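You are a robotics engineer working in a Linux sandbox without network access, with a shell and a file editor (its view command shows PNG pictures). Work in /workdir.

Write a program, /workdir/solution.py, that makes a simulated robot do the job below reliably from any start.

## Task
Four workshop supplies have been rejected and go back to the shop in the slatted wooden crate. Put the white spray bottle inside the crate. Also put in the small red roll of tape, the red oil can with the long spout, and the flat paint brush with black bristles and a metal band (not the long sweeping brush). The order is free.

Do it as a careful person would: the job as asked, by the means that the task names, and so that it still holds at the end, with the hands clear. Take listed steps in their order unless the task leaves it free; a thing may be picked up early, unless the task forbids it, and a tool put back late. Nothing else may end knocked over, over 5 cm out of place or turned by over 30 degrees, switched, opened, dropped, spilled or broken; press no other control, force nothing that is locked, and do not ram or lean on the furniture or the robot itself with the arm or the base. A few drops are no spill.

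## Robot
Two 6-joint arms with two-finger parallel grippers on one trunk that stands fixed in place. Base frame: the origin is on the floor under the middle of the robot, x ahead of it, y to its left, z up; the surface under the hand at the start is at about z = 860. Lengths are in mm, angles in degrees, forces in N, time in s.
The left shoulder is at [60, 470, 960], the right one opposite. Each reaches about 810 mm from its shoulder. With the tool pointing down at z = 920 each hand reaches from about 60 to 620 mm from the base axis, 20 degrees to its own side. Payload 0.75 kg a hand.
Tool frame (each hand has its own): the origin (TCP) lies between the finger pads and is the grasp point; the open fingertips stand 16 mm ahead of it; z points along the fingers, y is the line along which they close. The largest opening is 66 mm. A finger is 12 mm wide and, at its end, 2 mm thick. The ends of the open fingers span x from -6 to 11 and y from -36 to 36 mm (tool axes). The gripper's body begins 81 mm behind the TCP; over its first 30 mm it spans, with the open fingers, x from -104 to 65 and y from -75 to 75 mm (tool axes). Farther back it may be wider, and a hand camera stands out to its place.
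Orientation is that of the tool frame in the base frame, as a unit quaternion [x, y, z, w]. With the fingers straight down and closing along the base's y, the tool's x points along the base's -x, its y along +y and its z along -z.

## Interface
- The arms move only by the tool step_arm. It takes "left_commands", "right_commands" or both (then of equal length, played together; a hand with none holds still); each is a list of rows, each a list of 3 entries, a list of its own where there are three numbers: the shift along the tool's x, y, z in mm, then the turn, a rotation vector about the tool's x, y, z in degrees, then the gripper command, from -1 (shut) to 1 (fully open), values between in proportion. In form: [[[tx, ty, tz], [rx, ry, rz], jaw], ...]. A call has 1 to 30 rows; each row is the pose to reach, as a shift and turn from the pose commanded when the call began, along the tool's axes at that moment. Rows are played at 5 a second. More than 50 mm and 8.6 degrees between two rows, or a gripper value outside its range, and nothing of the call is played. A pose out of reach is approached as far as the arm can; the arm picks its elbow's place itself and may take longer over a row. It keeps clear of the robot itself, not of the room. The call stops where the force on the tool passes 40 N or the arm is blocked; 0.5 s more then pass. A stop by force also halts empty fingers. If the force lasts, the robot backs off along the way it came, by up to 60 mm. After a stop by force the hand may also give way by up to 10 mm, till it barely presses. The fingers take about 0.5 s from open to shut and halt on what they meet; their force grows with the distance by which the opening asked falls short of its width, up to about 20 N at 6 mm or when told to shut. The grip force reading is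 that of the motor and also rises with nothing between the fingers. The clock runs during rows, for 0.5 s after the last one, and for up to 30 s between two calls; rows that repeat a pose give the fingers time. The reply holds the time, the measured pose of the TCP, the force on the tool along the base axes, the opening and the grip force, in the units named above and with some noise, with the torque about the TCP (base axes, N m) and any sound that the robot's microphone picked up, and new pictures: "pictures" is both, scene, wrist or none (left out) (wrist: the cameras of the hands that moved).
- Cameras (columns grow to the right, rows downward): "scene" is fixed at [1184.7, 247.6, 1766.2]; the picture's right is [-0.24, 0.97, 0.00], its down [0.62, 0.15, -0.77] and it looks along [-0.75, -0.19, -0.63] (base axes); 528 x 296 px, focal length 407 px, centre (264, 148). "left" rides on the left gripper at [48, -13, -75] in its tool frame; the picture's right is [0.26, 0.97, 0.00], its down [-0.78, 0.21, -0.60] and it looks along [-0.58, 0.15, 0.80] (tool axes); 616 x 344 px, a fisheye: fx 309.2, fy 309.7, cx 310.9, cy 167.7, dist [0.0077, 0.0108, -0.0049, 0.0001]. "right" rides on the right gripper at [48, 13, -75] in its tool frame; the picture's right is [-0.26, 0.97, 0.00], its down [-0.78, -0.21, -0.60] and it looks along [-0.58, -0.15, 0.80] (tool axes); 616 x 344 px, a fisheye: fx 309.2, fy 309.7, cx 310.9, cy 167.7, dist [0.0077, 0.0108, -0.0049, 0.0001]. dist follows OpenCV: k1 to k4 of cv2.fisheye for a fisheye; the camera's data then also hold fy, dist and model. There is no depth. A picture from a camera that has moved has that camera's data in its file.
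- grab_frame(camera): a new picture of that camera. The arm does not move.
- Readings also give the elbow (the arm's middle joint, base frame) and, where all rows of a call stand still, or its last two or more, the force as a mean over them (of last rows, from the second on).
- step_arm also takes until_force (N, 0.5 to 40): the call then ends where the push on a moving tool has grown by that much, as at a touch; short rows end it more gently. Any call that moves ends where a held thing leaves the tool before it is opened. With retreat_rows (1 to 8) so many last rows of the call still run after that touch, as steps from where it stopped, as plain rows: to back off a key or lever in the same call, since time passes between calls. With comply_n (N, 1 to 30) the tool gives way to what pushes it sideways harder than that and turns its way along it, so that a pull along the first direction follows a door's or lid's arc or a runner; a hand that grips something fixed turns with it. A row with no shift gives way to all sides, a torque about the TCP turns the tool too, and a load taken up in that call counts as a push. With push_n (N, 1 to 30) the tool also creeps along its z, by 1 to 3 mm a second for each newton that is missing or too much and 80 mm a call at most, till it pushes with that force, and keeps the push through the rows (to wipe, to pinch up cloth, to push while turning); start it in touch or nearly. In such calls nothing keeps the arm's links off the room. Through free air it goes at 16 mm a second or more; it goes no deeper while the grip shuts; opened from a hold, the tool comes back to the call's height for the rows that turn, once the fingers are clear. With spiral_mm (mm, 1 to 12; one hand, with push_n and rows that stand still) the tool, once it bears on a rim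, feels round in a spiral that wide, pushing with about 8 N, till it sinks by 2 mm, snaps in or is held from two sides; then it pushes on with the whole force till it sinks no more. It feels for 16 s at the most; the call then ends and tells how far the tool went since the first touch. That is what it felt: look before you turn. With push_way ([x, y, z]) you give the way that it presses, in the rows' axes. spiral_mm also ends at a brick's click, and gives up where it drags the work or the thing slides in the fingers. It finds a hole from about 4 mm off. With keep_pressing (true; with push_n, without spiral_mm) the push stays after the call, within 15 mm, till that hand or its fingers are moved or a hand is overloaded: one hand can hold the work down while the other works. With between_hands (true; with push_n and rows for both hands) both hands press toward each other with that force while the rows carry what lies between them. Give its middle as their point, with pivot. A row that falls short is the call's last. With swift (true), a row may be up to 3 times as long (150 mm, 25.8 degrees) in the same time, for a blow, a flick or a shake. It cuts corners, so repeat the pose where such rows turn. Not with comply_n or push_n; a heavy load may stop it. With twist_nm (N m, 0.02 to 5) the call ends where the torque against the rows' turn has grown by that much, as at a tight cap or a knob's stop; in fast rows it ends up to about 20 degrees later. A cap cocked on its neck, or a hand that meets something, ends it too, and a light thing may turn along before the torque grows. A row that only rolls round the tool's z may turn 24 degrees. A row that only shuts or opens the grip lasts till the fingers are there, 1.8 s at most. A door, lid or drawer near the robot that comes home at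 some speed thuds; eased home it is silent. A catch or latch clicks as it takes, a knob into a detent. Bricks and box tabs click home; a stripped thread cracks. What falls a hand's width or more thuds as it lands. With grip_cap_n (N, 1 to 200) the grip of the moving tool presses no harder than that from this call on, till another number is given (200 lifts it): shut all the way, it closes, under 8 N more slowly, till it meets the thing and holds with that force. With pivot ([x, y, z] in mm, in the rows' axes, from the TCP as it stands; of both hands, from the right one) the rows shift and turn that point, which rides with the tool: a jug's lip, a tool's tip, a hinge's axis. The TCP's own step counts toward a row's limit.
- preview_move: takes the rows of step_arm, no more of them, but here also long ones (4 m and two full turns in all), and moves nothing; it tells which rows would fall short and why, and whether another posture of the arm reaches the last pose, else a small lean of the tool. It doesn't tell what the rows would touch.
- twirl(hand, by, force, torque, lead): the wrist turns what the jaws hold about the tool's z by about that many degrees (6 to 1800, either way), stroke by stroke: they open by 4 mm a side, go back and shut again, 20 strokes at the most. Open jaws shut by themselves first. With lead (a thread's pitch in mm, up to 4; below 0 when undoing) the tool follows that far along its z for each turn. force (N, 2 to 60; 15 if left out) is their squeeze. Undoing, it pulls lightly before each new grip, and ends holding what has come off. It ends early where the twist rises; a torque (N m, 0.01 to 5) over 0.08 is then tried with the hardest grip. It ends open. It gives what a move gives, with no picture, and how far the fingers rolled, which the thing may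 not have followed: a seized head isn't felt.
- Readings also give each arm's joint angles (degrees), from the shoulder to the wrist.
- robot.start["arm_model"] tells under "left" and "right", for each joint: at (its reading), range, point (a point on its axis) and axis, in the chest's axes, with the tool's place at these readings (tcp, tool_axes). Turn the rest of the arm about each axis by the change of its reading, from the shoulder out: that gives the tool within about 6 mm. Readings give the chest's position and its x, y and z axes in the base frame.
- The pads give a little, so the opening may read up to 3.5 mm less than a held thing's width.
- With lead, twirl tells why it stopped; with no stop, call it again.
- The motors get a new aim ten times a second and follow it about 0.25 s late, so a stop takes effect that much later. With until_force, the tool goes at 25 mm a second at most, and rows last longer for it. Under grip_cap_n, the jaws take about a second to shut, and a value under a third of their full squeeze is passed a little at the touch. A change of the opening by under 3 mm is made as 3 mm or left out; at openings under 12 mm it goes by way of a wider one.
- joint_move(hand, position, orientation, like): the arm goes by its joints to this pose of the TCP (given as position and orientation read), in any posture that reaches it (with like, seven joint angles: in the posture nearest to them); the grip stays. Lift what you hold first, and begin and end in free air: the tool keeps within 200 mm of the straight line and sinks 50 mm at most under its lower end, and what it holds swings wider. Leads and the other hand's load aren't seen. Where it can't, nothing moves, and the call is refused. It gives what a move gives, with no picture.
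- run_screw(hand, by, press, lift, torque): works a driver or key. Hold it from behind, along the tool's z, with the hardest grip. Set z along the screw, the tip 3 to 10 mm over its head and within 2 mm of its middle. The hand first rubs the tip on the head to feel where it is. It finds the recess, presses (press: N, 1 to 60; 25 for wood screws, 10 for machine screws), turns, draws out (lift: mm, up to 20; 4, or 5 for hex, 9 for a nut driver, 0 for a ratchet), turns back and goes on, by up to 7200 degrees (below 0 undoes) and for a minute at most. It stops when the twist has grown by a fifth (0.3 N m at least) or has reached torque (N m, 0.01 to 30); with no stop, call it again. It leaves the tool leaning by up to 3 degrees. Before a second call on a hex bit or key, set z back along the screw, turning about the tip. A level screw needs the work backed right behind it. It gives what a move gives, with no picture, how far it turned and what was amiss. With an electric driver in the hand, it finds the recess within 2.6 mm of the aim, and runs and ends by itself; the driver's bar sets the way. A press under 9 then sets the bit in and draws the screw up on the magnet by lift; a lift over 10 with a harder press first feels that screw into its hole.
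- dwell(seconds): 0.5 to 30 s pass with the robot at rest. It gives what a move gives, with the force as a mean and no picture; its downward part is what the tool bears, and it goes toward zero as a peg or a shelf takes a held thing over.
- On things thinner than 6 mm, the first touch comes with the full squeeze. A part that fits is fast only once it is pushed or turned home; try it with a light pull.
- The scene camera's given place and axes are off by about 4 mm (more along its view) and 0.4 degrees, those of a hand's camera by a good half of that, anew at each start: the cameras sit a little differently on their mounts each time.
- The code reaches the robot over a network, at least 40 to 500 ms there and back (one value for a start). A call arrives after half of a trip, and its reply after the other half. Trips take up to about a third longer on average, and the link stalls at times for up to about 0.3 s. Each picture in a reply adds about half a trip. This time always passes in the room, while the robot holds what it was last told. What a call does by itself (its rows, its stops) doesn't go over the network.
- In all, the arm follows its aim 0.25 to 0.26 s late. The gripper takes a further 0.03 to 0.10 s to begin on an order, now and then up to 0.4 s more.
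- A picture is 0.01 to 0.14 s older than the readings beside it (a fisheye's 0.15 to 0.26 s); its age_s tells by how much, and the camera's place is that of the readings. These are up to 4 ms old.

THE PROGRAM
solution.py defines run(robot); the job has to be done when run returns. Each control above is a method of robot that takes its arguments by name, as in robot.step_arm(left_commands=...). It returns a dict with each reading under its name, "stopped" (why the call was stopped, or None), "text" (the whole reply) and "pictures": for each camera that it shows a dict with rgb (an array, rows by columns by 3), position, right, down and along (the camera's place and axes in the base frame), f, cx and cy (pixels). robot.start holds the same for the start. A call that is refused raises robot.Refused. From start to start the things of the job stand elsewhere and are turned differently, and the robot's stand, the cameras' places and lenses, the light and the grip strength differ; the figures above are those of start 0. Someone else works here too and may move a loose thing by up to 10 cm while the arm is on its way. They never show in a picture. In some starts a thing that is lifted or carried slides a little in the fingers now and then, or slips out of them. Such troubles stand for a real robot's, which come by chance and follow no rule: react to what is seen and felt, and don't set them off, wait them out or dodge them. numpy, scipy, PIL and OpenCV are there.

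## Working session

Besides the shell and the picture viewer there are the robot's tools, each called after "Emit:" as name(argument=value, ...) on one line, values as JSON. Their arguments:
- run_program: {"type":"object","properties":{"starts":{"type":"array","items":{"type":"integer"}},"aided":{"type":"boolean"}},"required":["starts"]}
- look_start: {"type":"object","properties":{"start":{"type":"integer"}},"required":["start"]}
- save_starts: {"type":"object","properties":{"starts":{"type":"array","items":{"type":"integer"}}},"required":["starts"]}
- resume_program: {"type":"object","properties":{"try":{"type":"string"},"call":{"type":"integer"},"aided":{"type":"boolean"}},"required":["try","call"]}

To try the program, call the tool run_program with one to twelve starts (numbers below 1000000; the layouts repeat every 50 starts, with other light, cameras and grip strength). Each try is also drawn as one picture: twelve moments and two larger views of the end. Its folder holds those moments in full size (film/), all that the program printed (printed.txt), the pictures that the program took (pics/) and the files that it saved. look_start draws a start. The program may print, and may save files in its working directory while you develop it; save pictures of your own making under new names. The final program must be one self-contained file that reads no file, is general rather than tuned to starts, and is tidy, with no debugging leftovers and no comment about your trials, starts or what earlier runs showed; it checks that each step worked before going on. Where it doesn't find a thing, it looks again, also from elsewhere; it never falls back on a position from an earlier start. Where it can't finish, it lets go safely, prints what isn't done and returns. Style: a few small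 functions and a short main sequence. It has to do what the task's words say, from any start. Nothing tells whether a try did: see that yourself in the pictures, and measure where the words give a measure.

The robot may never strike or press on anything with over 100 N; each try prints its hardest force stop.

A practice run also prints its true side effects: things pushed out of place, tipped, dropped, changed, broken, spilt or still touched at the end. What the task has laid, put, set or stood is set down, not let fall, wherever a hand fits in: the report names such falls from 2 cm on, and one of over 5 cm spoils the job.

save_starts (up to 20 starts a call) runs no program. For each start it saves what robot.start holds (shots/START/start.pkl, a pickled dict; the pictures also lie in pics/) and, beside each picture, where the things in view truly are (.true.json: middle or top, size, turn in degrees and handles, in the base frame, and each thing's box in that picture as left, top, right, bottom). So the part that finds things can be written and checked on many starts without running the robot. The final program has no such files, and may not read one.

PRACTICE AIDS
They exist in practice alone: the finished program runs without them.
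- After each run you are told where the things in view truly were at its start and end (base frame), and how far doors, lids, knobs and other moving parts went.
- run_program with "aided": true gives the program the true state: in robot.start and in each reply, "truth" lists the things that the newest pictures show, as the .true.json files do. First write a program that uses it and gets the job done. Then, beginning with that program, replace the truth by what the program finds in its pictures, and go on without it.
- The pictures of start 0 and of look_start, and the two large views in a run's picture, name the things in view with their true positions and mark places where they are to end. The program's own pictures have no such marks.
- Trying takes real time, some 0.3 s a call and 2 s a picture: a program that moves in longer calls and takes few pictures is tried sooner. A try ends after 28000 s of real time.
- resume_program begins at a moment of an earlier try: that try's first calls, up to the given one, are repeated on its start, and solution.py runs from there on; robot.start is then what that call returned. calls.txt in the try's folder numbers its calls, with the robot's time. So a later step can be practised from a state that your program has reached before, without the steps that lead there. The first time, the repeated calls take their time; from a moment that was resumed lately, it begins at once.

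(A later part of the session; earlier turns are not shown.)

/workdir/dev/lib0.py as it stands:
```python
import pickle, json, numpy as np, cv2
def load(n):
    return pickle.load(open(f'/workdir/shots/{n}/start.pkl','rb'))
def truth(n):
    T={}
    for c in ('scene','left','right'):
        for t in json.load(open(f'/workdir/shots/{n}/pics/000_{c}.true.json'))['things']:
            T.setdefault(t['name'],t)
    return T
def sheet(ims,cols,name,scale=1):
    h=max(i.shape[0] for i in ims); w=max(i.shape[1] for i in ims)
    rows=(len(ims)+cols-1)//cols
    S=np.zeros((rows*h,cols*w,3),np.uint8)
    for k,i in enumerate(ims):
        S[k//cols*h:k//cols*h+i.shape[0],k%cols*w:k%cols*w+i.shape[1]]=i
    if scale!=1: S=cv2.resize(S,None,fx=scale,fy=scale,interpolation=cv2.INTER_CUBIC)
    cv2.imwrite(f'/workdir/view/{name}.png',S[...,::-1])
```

View /workdir/view/a.png

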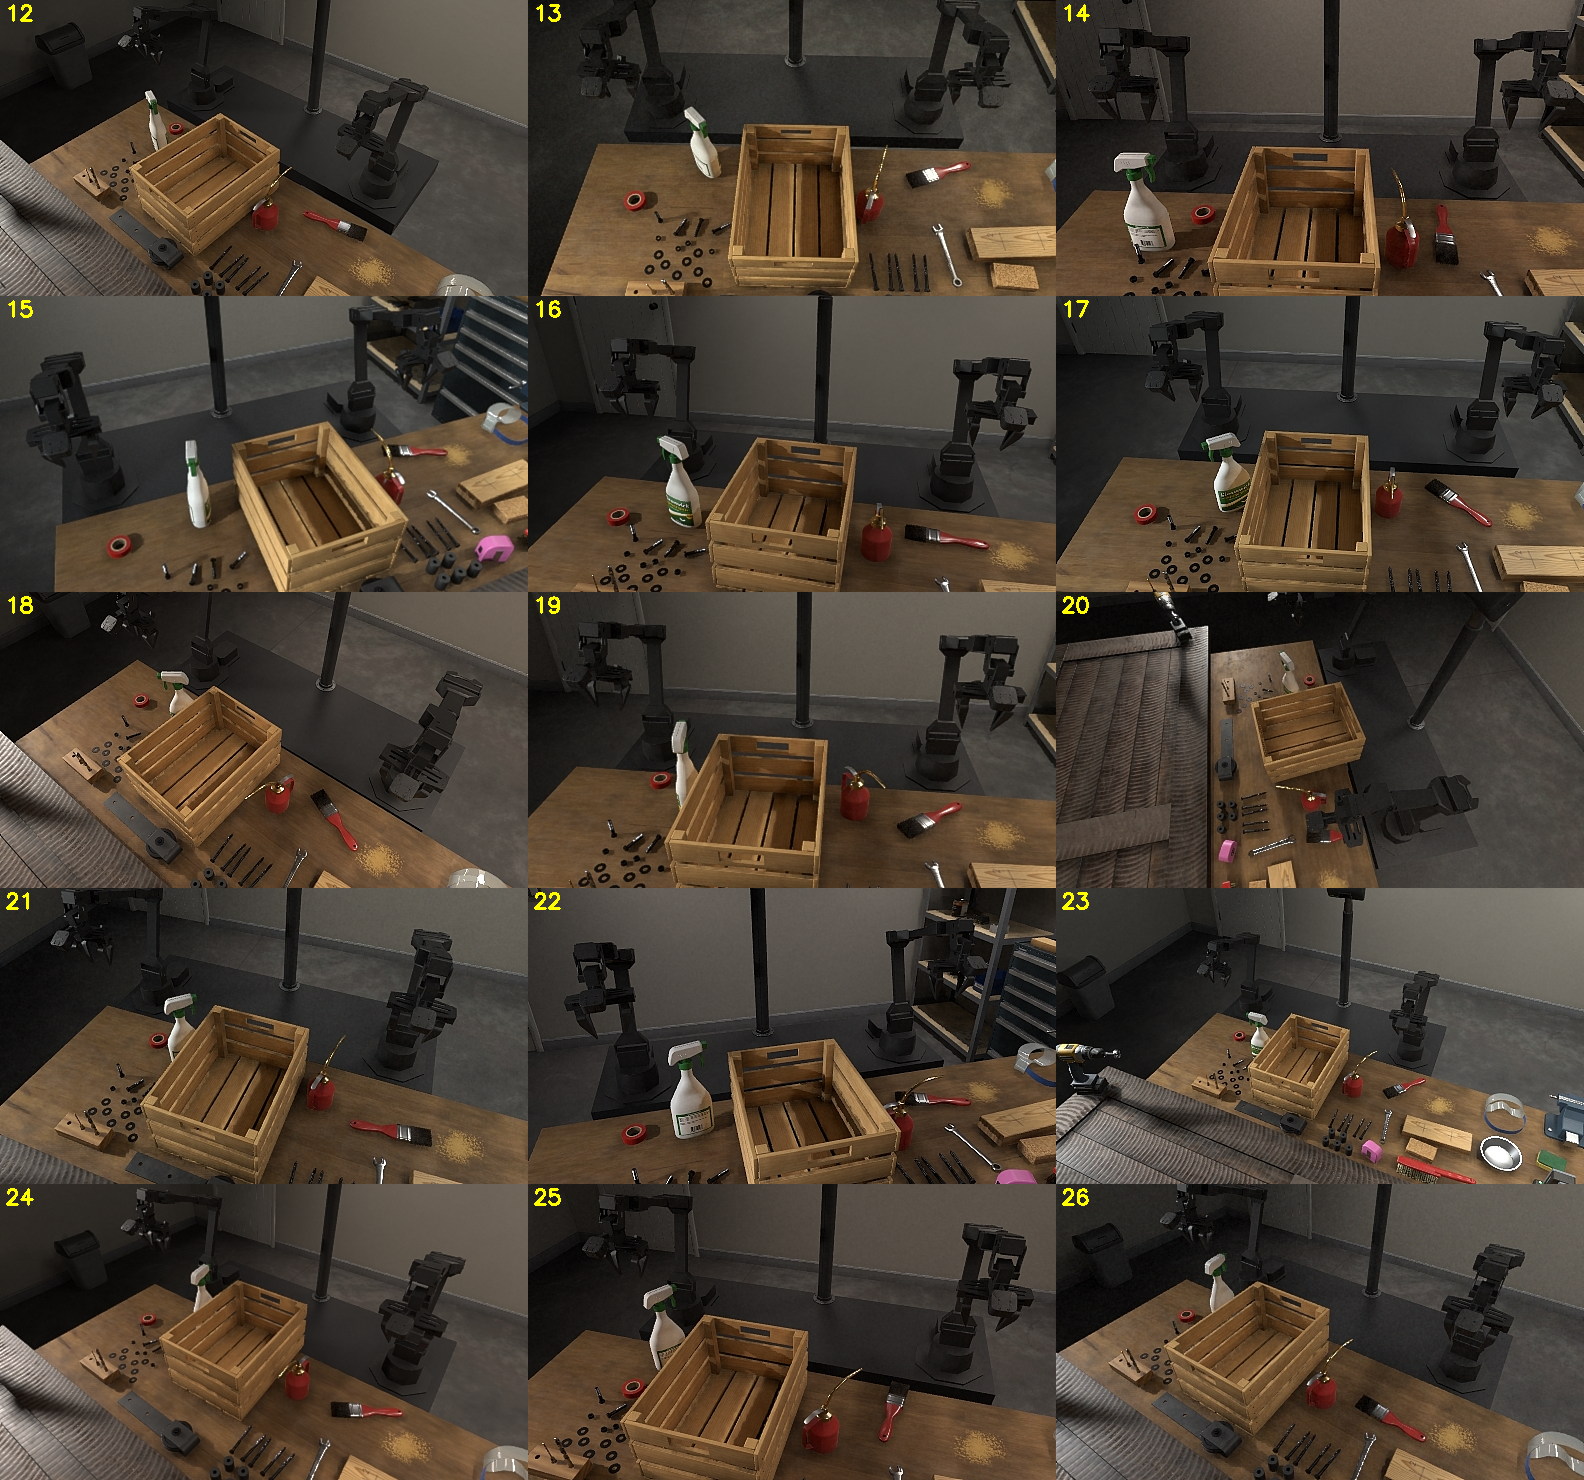

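View /workdir/view/b.png

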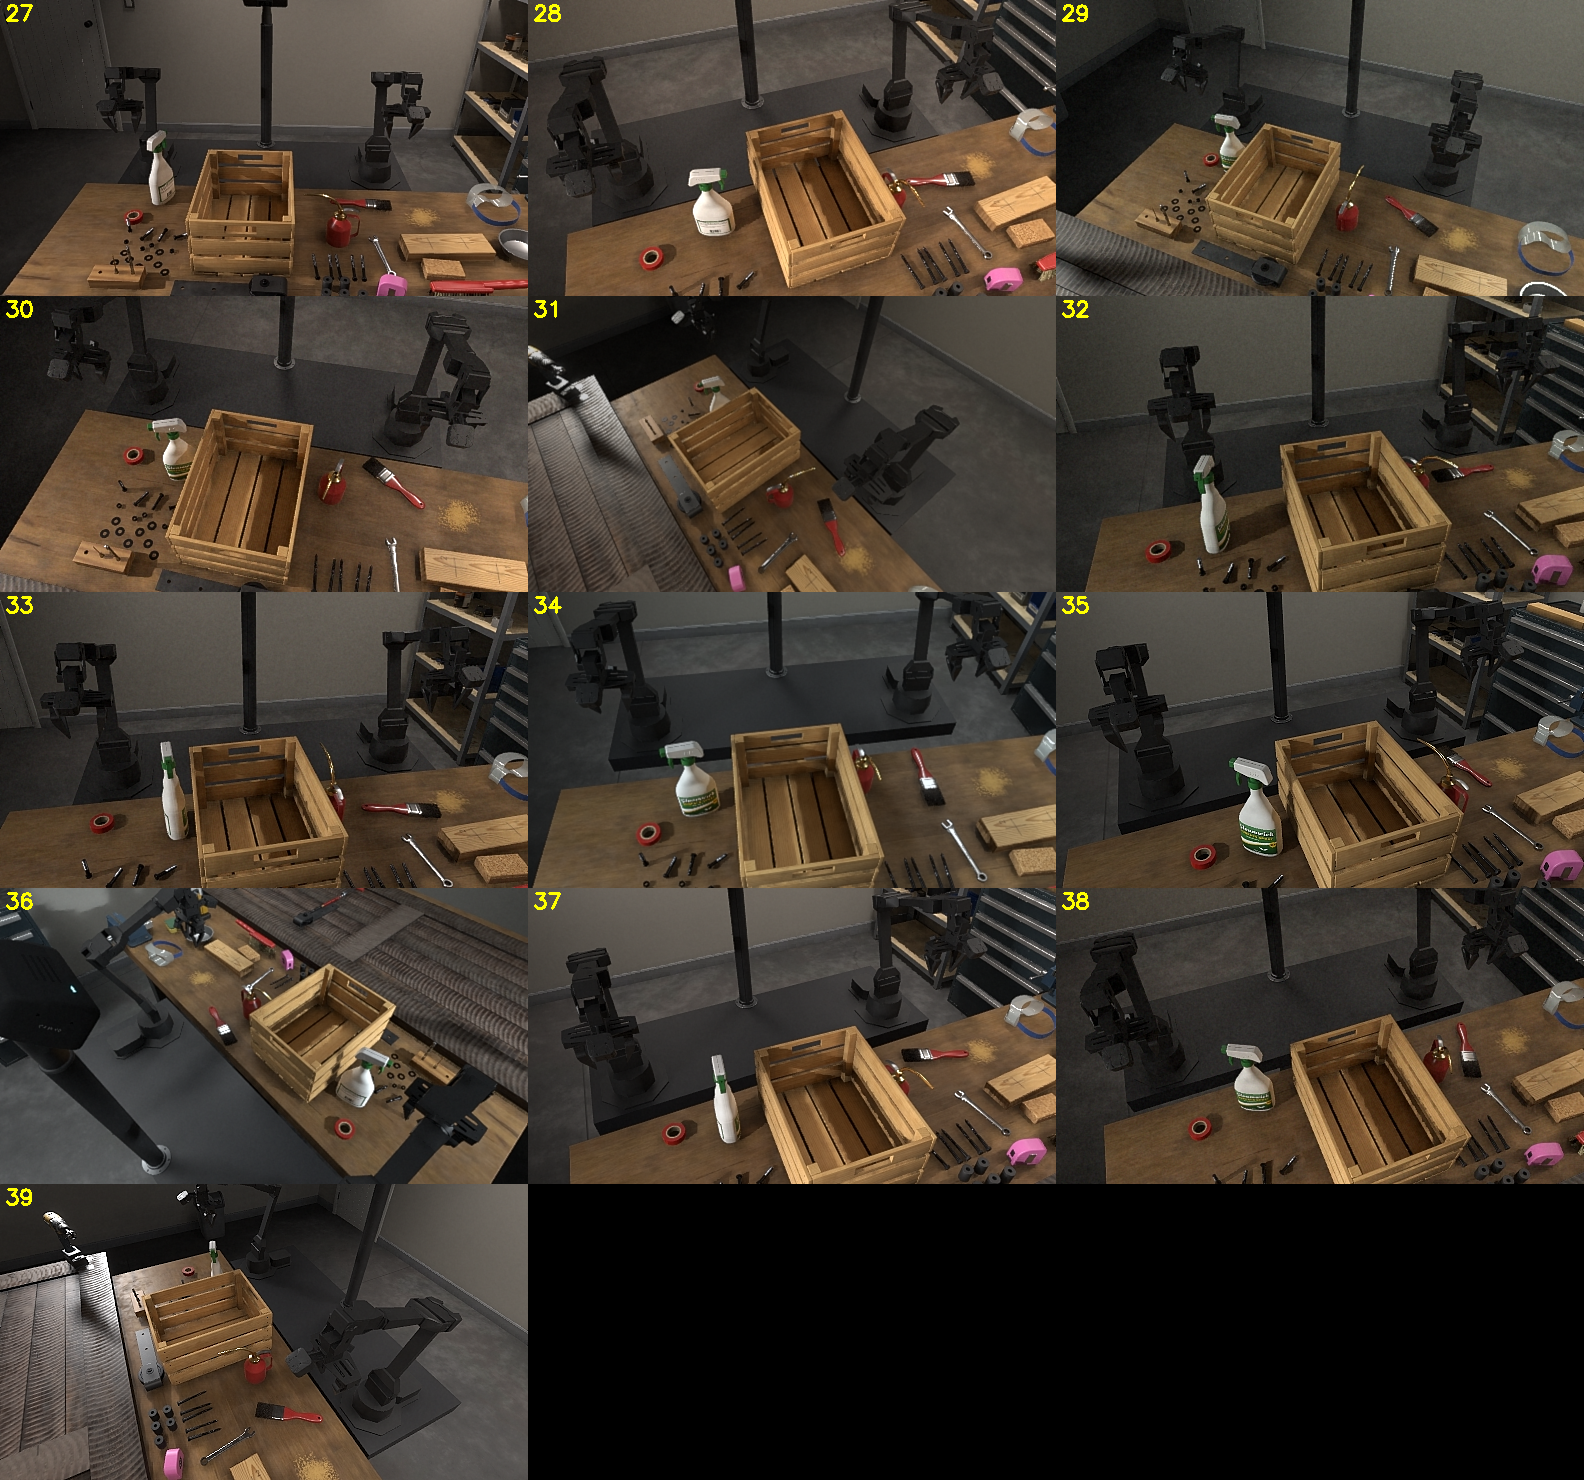

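```bash
cd /workdir; python3 -c "
import sys; sys.path.insert(0,'dev')
from lib0 import *
ims=[]
for n in [0,1,2,3,6,7,14,22]:
  for c in ['left','right']:
    i=load(n)['pictures'][c]['rgb'].copy(); cv2.putText(i,str(n)+c,(5,20),0,.7,(255,255,0),2); ims.append(i)
sheet(ims[:12],3,'a')
ims=[]
for n in [14,22,25,27,35,19,16,24]:
  s=load(n)
  for t in json.load(open(f'/workdir/shots/{n}/pics/000_scene.true.json'))['things']:
    if t['name'] in('spray bottle','oil can'):
      l,tp,r,b=t['box']; cx,cy=(l+r)//2,(tp+b)//2
      im=cv2.getRectSubPix(s['pictures']['scene']['rgb'],(100,110),(cx,cy))
      ims.append(im)
sheet(ims,4,'b',3.6)
"
```

```text
(no output)
```

View /workdir/view/a.png

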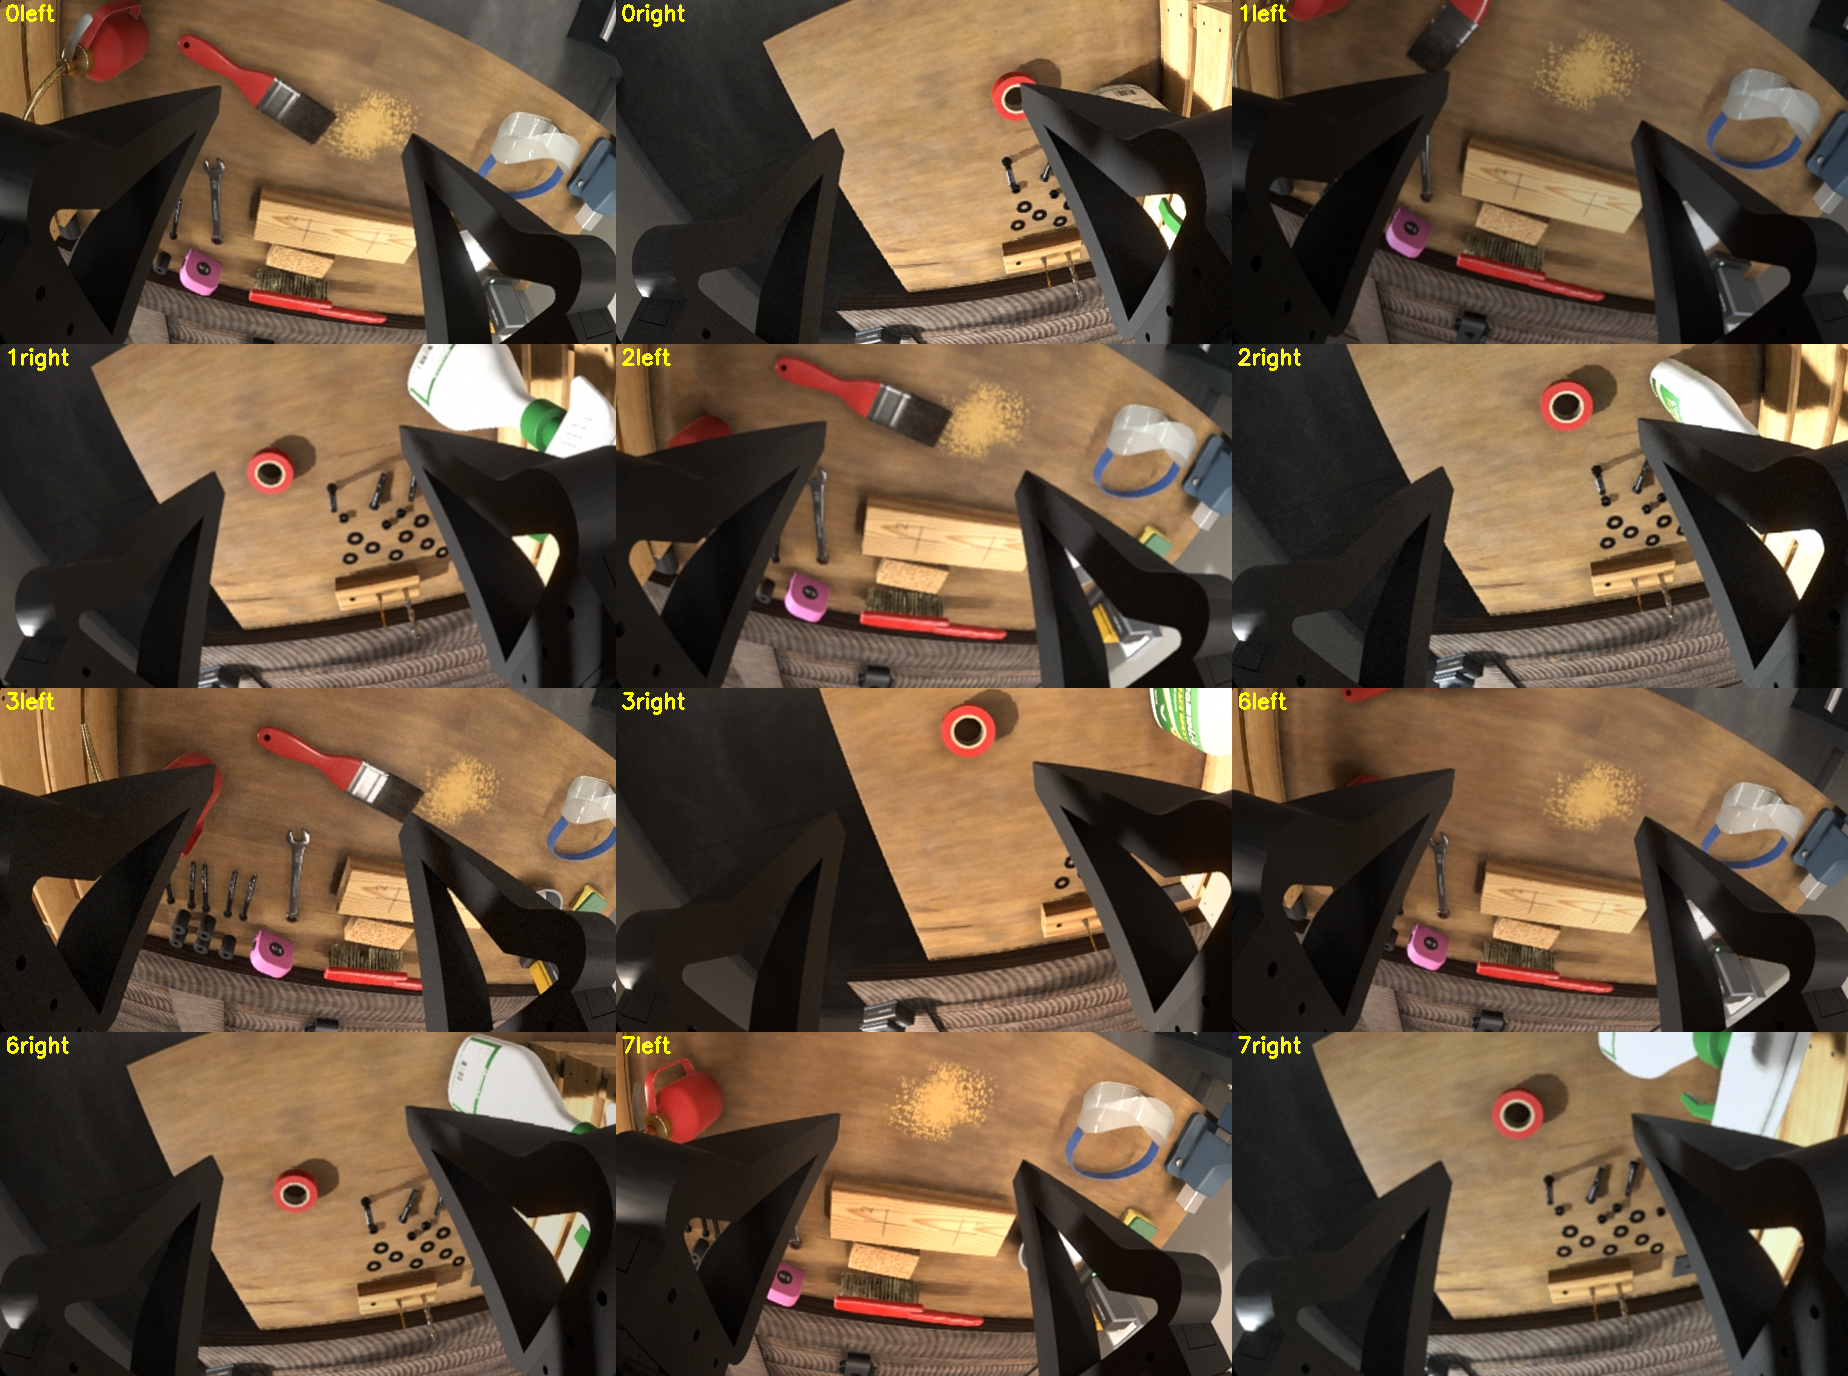

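View /workdir/view/b.png

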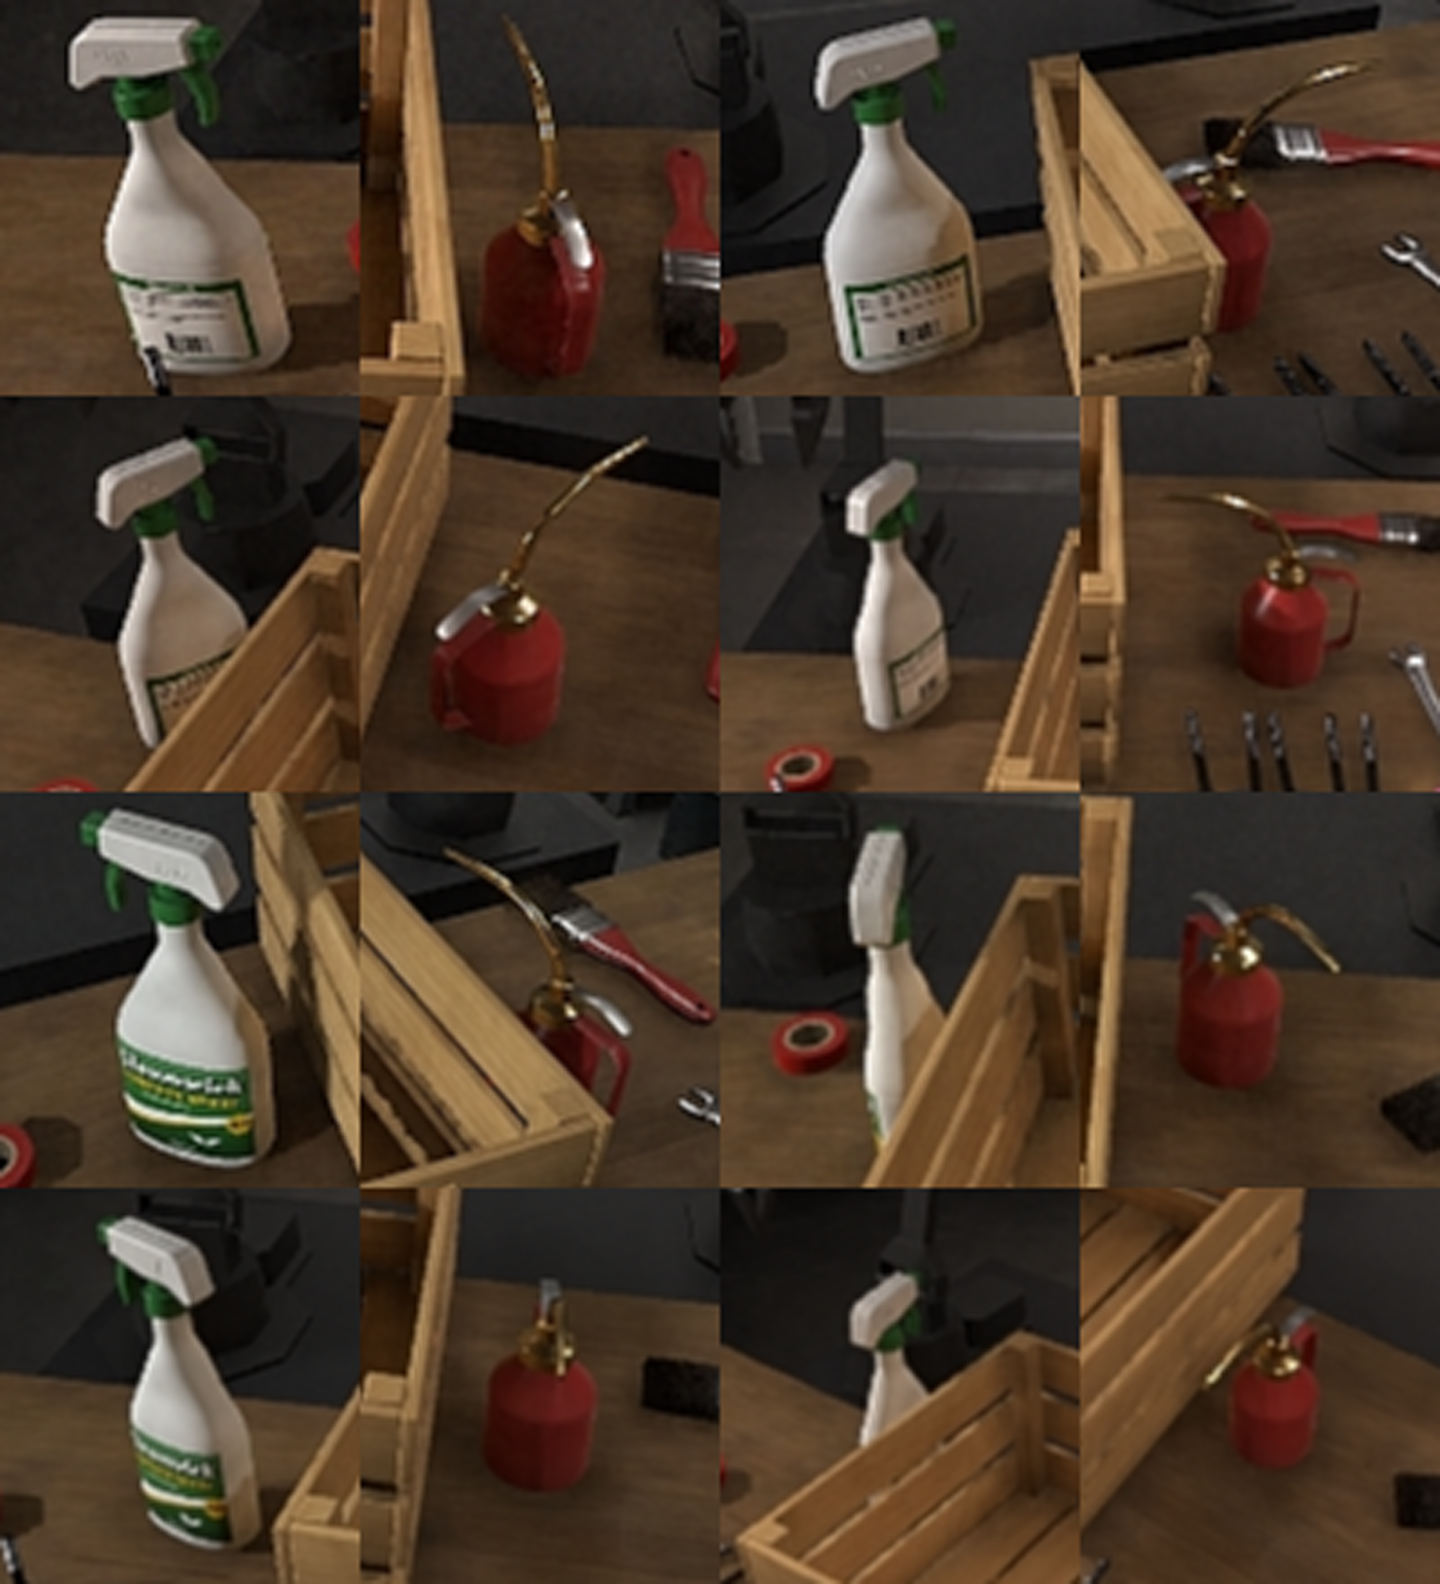

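```bash
cd /workdir; cat > dev/base0.py <<'E'
import pickle
import numpy as np, cv2
from scipy.spatial.transform import Rotation as Rot
np.set_printoptions(precision=1, suppress=True, linewidth=200)
LOG=[]
def tool(az, tilt, roll=0):
    """tool leaning by tilt from straight down toward azimuth az; then rolled about own z"""
    return Rot.from_euler('ZYZ',[az,180-tilt,roll],degrees=True)
class Arm:
    def __init__(s, robot, side):
        s.robot, s.side = robot, side
        s.read(robot.start); s.cp, s.cR = s.p.copy(), s.R; s.jaw=1.0
    def read(s, r):
        s.r=r
        s.p=np.array(r[s.side+'_position'],float); s.R=Rot.from_quat(r[s.side+'_orientation'])
        s.f=np.array(r[s.side+'_force']); s.w=r[s.side+'_grip_width']; s.q=r[s.side+'_joint angles']
    def go(s, p=None, R=None, jaw=None, step=40, turn=7, tag='', hold=0, **kw):
        p=s.cp if p is None else np.array(p,float); R=s.cR if R is None else R
        if jaw is not None: s.jaw=jaw
        rv=(s.cR.inv()*R).as_rotvec(degrees=True)
        n=int(max(1,np.ceil(np.linalg.norm(p-s.cp)/step),np.ceil(np.linalg.norm(rv)/turn)))
        poses=[(s.cp+(p-s.cp)*k/n, s.cR*Rot.from_rotvec(rv*k/n,degrees=True)) for k in range(1,n+1)]
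        poses+=poses[-1:]*hold
        return s.play(poses,tag,**kw)
    def play(s,poses,tag='',**kw):
        pics=kw.pop('pictures',None)
        while poses:
            part,poses=poses[:18],poses[18:]
            rows=[[s.cR.inv().apply(a-s.cp).tolist(),(s.cR.inv()*b).as_rotvec(degrees=True).tolist(),s.jaw] for a,b in part]
            if pics and not poses: kw['pictures']=pics
            r=s.robot.step_arm(**{s.side+'_commands':rows},**kw)
            s.read(r); s.cp,s.cR=part[-1]
            print(tag,s.side,'t',r['time'],'cmd',s.cp,'err',s.p-s.cp,(s.R*s.cR.inv()).as_rotvec(degrees=True),'f',s.f,'w',s.w,'q',s.q,r['stopped'] or '')
            LOG.append(dict(tag=tag,side=s.side,cp=s.cp,cR=s.cR.as_quat(),r=r))
            if r['stopped']:
                print(r['text'])
                s.cp,s.cR=s.p.copy(),s.R
                break
        return r
    def shot(s,tag='',cam=None):
        r=s.robot.grab_frame(camera=cam or s.side)
        LOG.append(dict(tag=tag,side=s.side,cp=s.cp,cR=s.cR.as_quat(),r=r,state=s.r))
        return r
def things(r):
    t=r['truth']
    return t
def save():
    pickle.dump(LOG,open('log.pkl','wb'))
E
cat > dev/e1.py <<'E'
def look_at(arm, target, az, el, dist, tag):
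    """camera ray (about 12 deg off tool z) points at target"""
    R=tool(az,90-el-18)
    d=np.array([np.cos(np.radians(el))*np.cos(np.radians(az)),np.cos(np.radians(el))*np.sin(np.radians(az)),-np.sin(np.radians(el))])
    cam=np.array(target)-d*dist
    p=cam-R.apply([48,13 if arm.side=='right' else -13,-75])
    arm.go(p,R,tag=tag,hold=2)
    arm.shot(tag)
def run(robot):
    print(robot.start['truth'])
    L,R=Arm(robot,'left'),Arm(robot,'right')
    r=L.go(jaw=-1,hold=3,pictures='both',tag='shut')
    print(r['text']); print(r.keys())
    r=L.shot('shut'); print(r['text']); print(r.keys())
    L.go(jaw=1,hold=3)
    for z in (1200,1100,1000,950):
        L.go([395,420,z],tool(0,0),hold=2,tag='brush%d'%z); L.shot('brush%d'%z)
    L.go([300,470,1100],tool(0,0))
    look_at(L,[397,215,960],-80,45,300,'can1')
    look_at(L,[397,215,960],-110,25,260,'can2')
    look_at(L,[397,215,960],-110,10,220,'can3')
    look_at(L,[397,215,960],-70,50,300,'can4')
    look_at(L,[397,215,960],-30,70,280,'can5')
    L.go([350,200,1220],tool(-45,20),hold=2,tag='crate'); L.shot('crate')
    L.go([400,50,1220],tool(-45,30),hold=2,tag='crate'); L.shot('crate')
    L.go([300,300,1220],tool(-45,20))
    for z in (1200,1100,1000,950):
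        R.go([400,-450,z],tool(0,0),hold=2,tag='tape%d'%z); R.shot('tape%d'%z)
    R.go([300,-470,1150],tool(0,0))
    look_at(R,[472,-266,1020],40,30,330,'bot1')
    look_at(R,[472,-266,1050],10,10,300,'bot2')
    look_at(R,[472,-266,1090],5,5,180,'bot3')
    look_at(R,[472,-266,1090],30,45,220,'bot4')
    R.go([330,-300,1250],tool(40,40))
    R.go([330,-150,1250],tool(90,70),tag='see',hold=2)
    for roll in (0,45,90,135):
        L.go([330,200,1200],tool(-roll,0),hold=2,tag='grip%d'%roll); R.shot('grip%d'%roll)
    R.shot('scene','scene')
    save()
E
cat dev/base0.py dev/e1.py > solution.py
```

```text
(no output)
```

Emit:
run_program(starts=[0], aided=true)

```text
start 0: the program ran to its end; ended at 70 s after 55 calls; force stops 0; side effects: none; picture: runs/003_start0/film.png
truly, at the start (base frame, mm): spray bottle middle [472.0, -266.0, 995.0], turned 86.0 degrees; wooden crate middle [520.0, -40.0, 965.0], turned -180.0 degrees; insulating tape middle [427.0, -409.0, 869.0], turned 158.0 degrees; oil can middle [397.0, 215.0, 953.0], turned 153.0 degrees; paint brush middle [395.0, 420.0, 868.0], turned 71.0 degrees; spray bottle trigger middle [469.0, -303.0, 1085.0], turned to -0.0 degrees (shut 0.0, open 20.0); hex bolt middle [532.0, -438.0, 888.0], turned -163.0 degrees; hex bolt middle [552.0, -373.0, 866.0], turned -109.0 degrees; hex bolt middle [553.0, -321.0, 866.0], turned 83.0 degrees; hex nut middle [588.0, -432.0, 864.0], turned 180.0 degrees; pine test block middle [585.0, 600.0, 879.0], turned -177.0 degrees; 9/16 inch spanner middle [615.0, 395.0, 864.0], turned -172.0 degrees; hex nut middle [601.0, -344.0, 864.0], turned -134.0 degrees; hex nut middle [618.0, -369.0, 864.0], turned -157.0 degrees
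truly, at the end (base frame, mm): spray bottle middle [472.0, -266.0, 995.0], turned 86.0 degrees; wooden crate middle [520.0, -40.0, 965.0], turned -180.0 degrees; insulating tape middle [427.0, -409.0, 869.0], turned 158.0 degrees; oil can middle [397.0, 215.0, 953.0], turned 153.0 degrees; paint brush middle [395.0, 420.0, 868.0], turned 71.0 degrees; spray bottle trigger middle [469.0, -303.0, 1085.0], turned to -0.0 degrees (shut 0.0, open 20.0)
truly, parts that move: spray bottle trigger turns from 0 (shut) to 20 (open) degrees: -0 at the start, -0 to -0 on the way, -0 at the end
0.2] f [-4.8  8.3 -5.8] w 65.9 q [51.2, 31.3, 0.0, 14.7, -3.5, 106.4, 3.9] 
 left t 34.0 cmd [ 300.  300. 1220.] err [-3.5 21.4  4.6] [1.9 1.4 0.2] f [ 7.9 -6.4 10.4] w 65.9 q [28.9, -18.5, 0.0, 78.1, 4.7, 103.2, -14.3] 
tape1200 right t 35.7 cmd [ 400. -450. 1200.] err [-1.1 -1.   0.4] [0.1 0.  0.2] f [-14.3  -2.1 -15.4] w 65.9 q [3.2, 3.1, 0.0, 58.2, 0.1, 118.6, 2.9] 
tape1100 right t 37.7 cmd [ 400. -450. 1100.] err [ 3.1 -0.5 -5.6] [-0.   1.3  0.2] f [14.4  0.4  8.2] w 65.9 q [3.2, -1.8, 0.0, 85.6, 0.0, 97.5, 3.0] 
tape1000 right t 39.6 cmd [ 400. -450. 1000.] err [-0.5 -0.3  0.2] [-0.   0.2  0.2] f [ 5.8 -1.2  5.8] w 65.9 q [3.3, -2.3, 0.0, 104.3, 0.0, 78.2, 3.1] 
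tape950 right t 41.4 cmd [ 400. -450.  950.] err [ 0.6 -0.1  3. ] [ 0.1 -0.3  0.2] f [1.7 0.3 7.3] w 65.9 q [3.3, 0.0, 0.0, 110.9, 0.0, 68.7, 3.1] 
 right t 43.6 cmd [ 300. -470. 1150.] err [ 2.1  1.9 -6.8] [0.1 1.1 0.1] f [ 0.9  1.  -7.1] w 65.9 q [0.4, -19.3, 0.0, 93.9, 0.1, 106.6, 0.2] 
bot1 right t 46.5 cmd [ 327.2 -404.5 1161.4] err [ 1.  -0.9 -1.3] [-0.1  0.9 -0.1] f [7.9 0.7 8.9] w 65.9 q [-7.1, -34.9, 0.0, 111.4, 30.3, 75.0, -47.2] 
bot2 right t 49.1 cmd [ 270.7 -314.7 1109.3] err [-0.5 -0.2  3.1] [ 0.3 -0.4  0.2] f [ 3.3 -3.4  4.9] w 65.9 q [73.8, -45.3, 0.0, 136.9, -60.3, 65.9, 78.7] 
bot3 right t 51.1 cmd [ 382.  -286.9 1120.6] err [-3.3 -3.3 -1.2] [-0.5  0.3  0.1] f [-8.8 -5.7 -3.9] w 65.9 q [50.4, -26.7, 0.0, 127.5, -67.8, 45.0, 81.3] 
bot4 right t 53.8 cmd [ 410.3 -316.6 1200.5] err [-2.2  0.  -0.3] [-0.1 -0.1  0. ] f [-10.1  -4.2 -12.6] w 65.9 q [21.9, -8.9, 0.0, 76.9, 3.6, 85.4, -7.7] 
 right t 55.5 cmd [ 330. -300. 1250.] err [ 3.7  0.1 -3.9] [-0.8  0.7 -0.4] f [ 9.2  3.2 11.1] w 65.9 q [27.0, -23.5, 0.0, 85.1, 7.9, 80.4, -11.4] 
see right t 58.4 cmd [ 330. -150. 1250.] err [ 0.  -1.  -2.7] [-0.7 -0.  -0.5] f [-11.1  -4.1 -10.1] w 65.9 q [26.2, -10.6, 0.0, 90.5, 63.2, 69.3, -70.1] 
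grip0 left t 61.1 cmd [ 330.  200. 1200.] err [-9.1 27.1  3.9] [ 1.6  1.  -0. ] f [-11.6  12.5 -16.4] w 65.9 q [43.2, 9.3, 0.0, 49.1, -0.6, 123.4, 42.8] 
grip45 left t 63.8 cmd [ 330.  200. 1200.] err [-8.7 25.8  3.8] [1.5 1.1 0.3] f [ 4.9 -4.1  9.6] w 65.9 q [43.3, 9.6, 0.0, 48.7, -0.4, 123.6, -1.7] 
grip90 left t 66.7 cmd [ 330.  200. 1200.] err [-9.2 25.8  3.5] [1.7 1.1 0.2] f [ 2.6 -0.9  5.1] w 65.9 q [43.4, 9.6, 0.0, 48.7, -0.6, 123.7, -46.7] 
grip135 left t 69.5 cmd [ 330.  200. 1200.] err [-8.9 26.2  3.6] [1.9 1.2 0.3] f [-7.2  7.5 -8.9] w 65.9 q [43.4, 9.7, 0.0, 48.7, -0.7, 123.7, -91.9]
```

```bash
cd /workdir; ls runs/003_start0 runs/003_start0/*/; cut -c1-260 runs/003_start0/printed.txt | head -70; cat runs/003_start0/calls.txt | head -20
```

```text
runs/003_start0:
calls.txt
film
film.png
log.pkl
pics
printed.txt
solution.py

runs/003_start0/film/:
00_0s.png
01_2s.png
02_14s.png
03_20s.png
04_25s.png
05_31s.png
06_44s.png
07_49s.png
08_55s.png
09_61s.png
10_70s.png
11_70s.png

runs/003_start0/pics/:
000_left.json
000_left.png
000_right.json
000_right.png
000_scene.json
000_scene.png
001_left.json
001_left.png
001_scene.json
001_scene.png
002_left.json
002_left.png
005_left.json
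005_left.png
008_left.json
008_left.png
010_left.json
010_left.png
012_left.json
012_left.png
016_left.json
016_left.png
019_left.json
019_left.png
021_left.json
021_left.png
023_left.json
023_left.png
026_left.json
026_left.png
028_left.json
028_left.png
031_left.json
031_left.png
034_right.json
034_right.png
037_right.json
037_right.png
039_right.json
039_right.png
041_right.json
041_right.png
045_right.json
045_right.png
048_right.json
048_right.png
050_right.json
050_right.png
052_right.json
052_right.png
058_right.json
058_right.png
060_right.json
060_right.png
063_right.json
063_right.png
065_right.json
065_right.png
066_scene.json
066_scene.png
[{'name': 'spray bottle', 'centre': [472.0, -266.0, 995.0], 'size': [111.0, 58.0, 270.0], 'yaw': 86.0, 'tilt': 0, 'foot_top_z': [860.0, 1130.0]}, {'name': 'wooden crate', 'centre': [520.0, -40.0, 965.0], 'size': [400.0, 300.0, 210.0], 'yaw': -180.0, 'tilt': 0,
shut left t 1.8 cmd [ 300.5  470.3 1158. ] err [0. 0. 0.] [0.  0.1 0. ] f [-1.9  1.3 -1.1] w 0.0 q [-0.1, -19.2, 0.0, 90.8, 0.0, 108.9, -0.2] 
time: 1.8
left_position: [300.5, 470.3, 1158.0]
left_orientation: [0.001, 1.0, 0.0, -0.004]
left_force: [-1.9, 1.3, -1.1]
left_mean force: [-0.74, 1.29, -1.9]
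left_moment: [-0.14, -0.29, -0.07]
left_grip_width: 0.0
left_finger_force: 13.3
left_joint angles: [-0.1, -19.2, 0.0, 90.8, 0.0, 108.9, -0.2]
left_elbow: [17.9, 470.1, 1262.9]
right_position: [300.6, -469.7, 1158.6]
right_orientation: [-0.002, 1.0, 0.001, -0.002]
right_force: [-1.0, 0.2, -1.4]
right_mean force: [-0.76, 0.66, -1.91]
right_moment: [-0.12, -0.3, -0.05]
right_grip_width: 65.9
right_finger_force: 0.1
right_joint angles: [-0.1, -19.2, 0.0, 90.7, 0.2, 108.9, -0.2]
right_elbow: [16.9, -470.0, 1263.0]
left joints allow a turn about the tool's z of: [170.0, -170.0]
chest position: [-0.1, -0.1, 960.0]
chest axes: [[1.0, 0.0, 0.0], [0.0, 1.0, 0.0], [0.0, 0.0, 1.0]]
dict_keys(['stopped', 'text', 'time', 'left_position', 'left_orientation', 'left_force', 'left_mean force', 'left_moment', 'left_grip_width', 'left_finger_force', 'left_joint angles', 'left_elbow', 'right_position', 'right_orientation', 'right_force', 'right_m
taken
dict_keys(['stopped', 'text', 'taken', 'truth', 'pictures'])
 left t 4.2 cmd [ 300.5  470.3 1158. ] err [-0.1  0.   0. ] [0.  0.1 0. ] f [-0.4  1.1 -0.5] w 65.9 q [-0.1, -19.2, 0.0, 90.8, 0.0, 109.0, -0.2] 
brush1200 left t 5.8 cmd [ 395.  420. 1200.] err [-1.   1.3 -0.4] [ 0.  -0.1 -0.1] f [-14.    2.9 -15.8] w 65.9 q [8.3, 2.6, 0.0, 59.1, 0.0, 118.3, 8.2] 
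brush1100 left t 7.8 cmd [ 395.  420. 1100.] err [ 2.3  0.3 -6.6] [ 0.2  1.3 -0.1] f [15.  -1.7  7.9] w 65.9 q [8.4, -2.3, 0.0, 86.4, 0.0, 97.3, 8.3] 
brush1000 left t 9.8 cmd [ 395.  420. 1000.] err [0.4 0.4 0.8] [ 0.   0.2 -0.1] f [ 6.6 -0.4  5.2] w 65.9 q [8.4, -2.5, 0.0, 104.4, 0.0, 78.4, 8.3] 
brush950 left t 11.5 cmd [395. 420. 950.] err [1.  0.3 3.7] [-0.1 -0.5 -0.1] f [ 0.8 -1.   6.9] w 65.9 q [8.5, -0.3, 0.0, 111.2, 0.0, 68.8, 8.3] 
 left t 13.6 cmd [ 300.  470. 1100.] err [ 0.9 -0.3 -7.9] [ 0.   1.1 -0.1] f [ 1.9 -1.5 -7.3] w 65.9 q [0.0, -21.4, 0.0, 105.4, 0.0, 97.1, -0.1] 
can1 left t 17.1 cmd [ 386.3  350.5 1127.1] err [-0.7  2.9 -0.8] [0.6 0.1 0.4] f [-11.8   1.   -9.3] w 65.9 q [5.4, -8.7, 0.0, 91.1, 25.3, 89.9, -72.6] 
can2 left t 19.7 cmd [ 459.9  349.7 1053.8] err [-0.9  0.1 -1.2] [0.4 0.2 0.1] f [-16.4  -2.   -6.4] w 65.9 q [-2.1, 18.5, 0.0, 78.4, 43.3, 101.0, -110.1] 
can3 left t 21.6 cmd [ 453.   330.7 1005.4] err [-0.4  0.6  2.3] [ 0.6 -0.5 -0.2] f [1.7 0.7 5. ] w 65.9 q [-3.2, 23.4, 0.0, 87.7, 54.5, 98.8, -120.2] 
can4 left t 24.6 cmd [ 368.1  332.4 1138.3] err [ 3.3  0.9 -9.5] [0.5 1.3 0.2] f [ 1.5 -0.2 -7.8] w 65.9 q [13.2, -10.8, 0.0, 91.4, 18.1, 88.5, -55.1] 
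can5 left t 27.4 cmd [ 364.4  248.8 1149.8] err [-1.   0.8 -0.9] [ 0.4 -0.2 -0.1] f [-12.2   9.6 -11.9] w 65.9 q [36.3, 4.6, 0.0, 67.1, -0.6, 106.4, 6.0] 
crate left t 29.5 cmd [ 350.  200. 1220.] err [  4.8  -2.9 -13.8] [2.1 1.5 0.4] f [ 1.8 -0.3 -5.8] w 65.9 q [42.8, 3.3, 0.0, 58.7, 0.0, 100.5, -1.9] 
crate left t 31.4 cmd [ 400.   50. 1220.] err [-8.  26.1 -3.5] [ 2.2  1.1 -0.2] f [-4.8  8.3 -5.8] w 65.9 q [51.2, 31.3, 0.0, 14.7, -3.5, 106.4, 3.9] 
 left t 34.0 cmd [ 300.  300. 1220.] err [-3.5 21.4  4.6] [1.9 1.4 0.2] f [ 7.9 -6.4 10.4] w 65.9 q [28.9, -18.5, 0.0, 78.1, 4.7, 103.2, -14.3] 
tape1200 right t 35.7 cmd [ 400. -450. 1200.] err [-1.1 -1.   0.4] [0.1 0.  0.2] f [-14.3  -2.1 -15.4] w 65.9 q [3.2, 3.1, 0.0, 58.2, 0.1, 118.6, 2.9] 
tape1100 right t 37.7 cmd [ 400. -450. 1100.] err [ 3.1 -0.5 -5.6] [-0.   1.3  0.2] f [14.4  0.4  8.2] w 65.9 q [3.2, -1.8, 0.0, 85.6, 0.0, 97.5, 3.0] 
tape1000 right t 39.6 cmd [ 400. -450. 1000.] err [-0.5 -0.3  0.2] [-0.   0.2  0.2] f [ 5.8 -1.2  5.8] w 65.9 q [3.3, -2.3, 0.0, 104.3, 0.0, 78.2, 3.1] 
tape950 right t 41.4 cmd [ 400. -450.  950.] err [ 0.6 -0.1  3. ] [ 0.1 -0.3  0.2] f [1.7 0.3 7.3] w 65.9 q [3.3, 0.0, 0.0, 110.9, 0.0, 68.7, 3.1] 
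 right t 43.6 cmd [ 300. -470. 1150.] err [ 2.1  1.9 -6.8] [0.1 1.1 0.1] f [ 0.9  1.  -7.1] w 65.9 q [0.4, -19.3, 0.0, 93.9, 0.1, 106.6, 0.2] 
bot1 right t 46.5 cmd [ 327.2 -404.5 1161.4] err [ 1.  -0.9 -1.3] [-0.1  0.9 -0.1] f [7.9 0.7 8.9] w 65.9 q [-7.1, -34.9, 0.0, 111.4, 30.3, 75.0, -47.2] 
bot2 right t 49.1 cmd [ 270.7 -314.7 1109.3] err [-0.5 -0.2  3.1] [ 0.3 -0.4  0.2] f [ 3.3 -3.4  4.9] w 65.9 q [73.8, -45.3, 0.0, 136.9, -60.3, 65.9, 78.7] 
bot3 right t 51.1 cmd [ 382.  -286.9 1120.6] err [-3.3 -3.3 -1.2] [-0.5  0.3  0.1] f [-8.8 -5.7 -3.9] w 65.9 q [50.4, -26.7, 0.0, 127.5, -67.8, 45.0, 81.3] 
bot4 right t 53.8 cmd [ 410.3 -316.6 1200.5] err [-2.2  0.  -0.3] [-0.1 -0.1  0. ] f [-10.1  -4.2 -12.6] w 65.9 q [21.9, -8.9, 0.0, 76.9, 3.6, 85.4, -7.7] 
 right t 55.5 cmd [ 330. -300. 1250.] err [ 3.7  0.1 -3.9] [-0.8  0.7 -0.4] f [ 9.2  3.2 11.1] w 65.9 q [27.0, -23.5, 0.0, 85.1, 7.9, 80.4, -11.4] 
see right t 58.4 cmd [ 330. -150. 1250.] err [ 0.  -1.  -2.7] [-0.7 -0.  -0.5] f [-11.1  -4.1 -10.1] w 65.9 q [26.2, -10.6, 0.0, 90.5, 63.2, 69.3, -70.1] 
grip0 left t 61.1 cmd [ 330.  200. 1200.] err [-9.1 27.1  3.9] [ 1.6  1.  -0. ] f [-11.6  12.5 -16.4] w 65.9 q [43.2, 9.3, 0.0, 49.1, -0.6, 123.4, 42.8] 
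grip45 left t 63.8 cmd [ 330.  200. 1200.] err [-8.7 25.8  3.8] [1.5 1.1 0.3] f [ 4.9 -4.1  9.6] w 65.9 q [43.3, 9.6, 0.0, 48.7, -0.4, 123.6, -1.7] 
grip90 left t 66.7 cmd [ 330.  200. 1200.] err [-9.2 25.8  3.5] [1.7 1.1 0.2] f [ 2.6 -0.9  5.1] w 65.9 q [43.4, 9.6, 0.0, 48.7, -0.6, 123.7, -46.7] 
grip135 left t 69.5 cmd [ 330.  200. 1200.] err [-8.9 26.2  3.6] [1.9 1.2 0.3] f [-7.2  7.5 -8.9] w 65.9 q [43.4, 9.7, 0.0, 48.7, -0.7, 123.7, -91.9] 
1 1.8 s step_arm
2 2.2 s grab_frame
3 4.2 s step_arm
4 5.8 s step_arm
5 6.0 s grab_frame
6 7.8 s step_arm
7 8.0 s grab_frame
8 9.8 s step_arm
9 10.0 s grab_frame
10 11.5 s step_arm
11 11.8 s grab_frame
12 13.6 s step_arm
13 17.1 s step_arm
14 17.3 s grab_frame
15 19.7 s step_arm
16 19.8 s grab_frame
17 21.6 s step_arm
18 21.8 s grab_frame
19 24.6 s step_arm
20 24.8 s grab_frame
```

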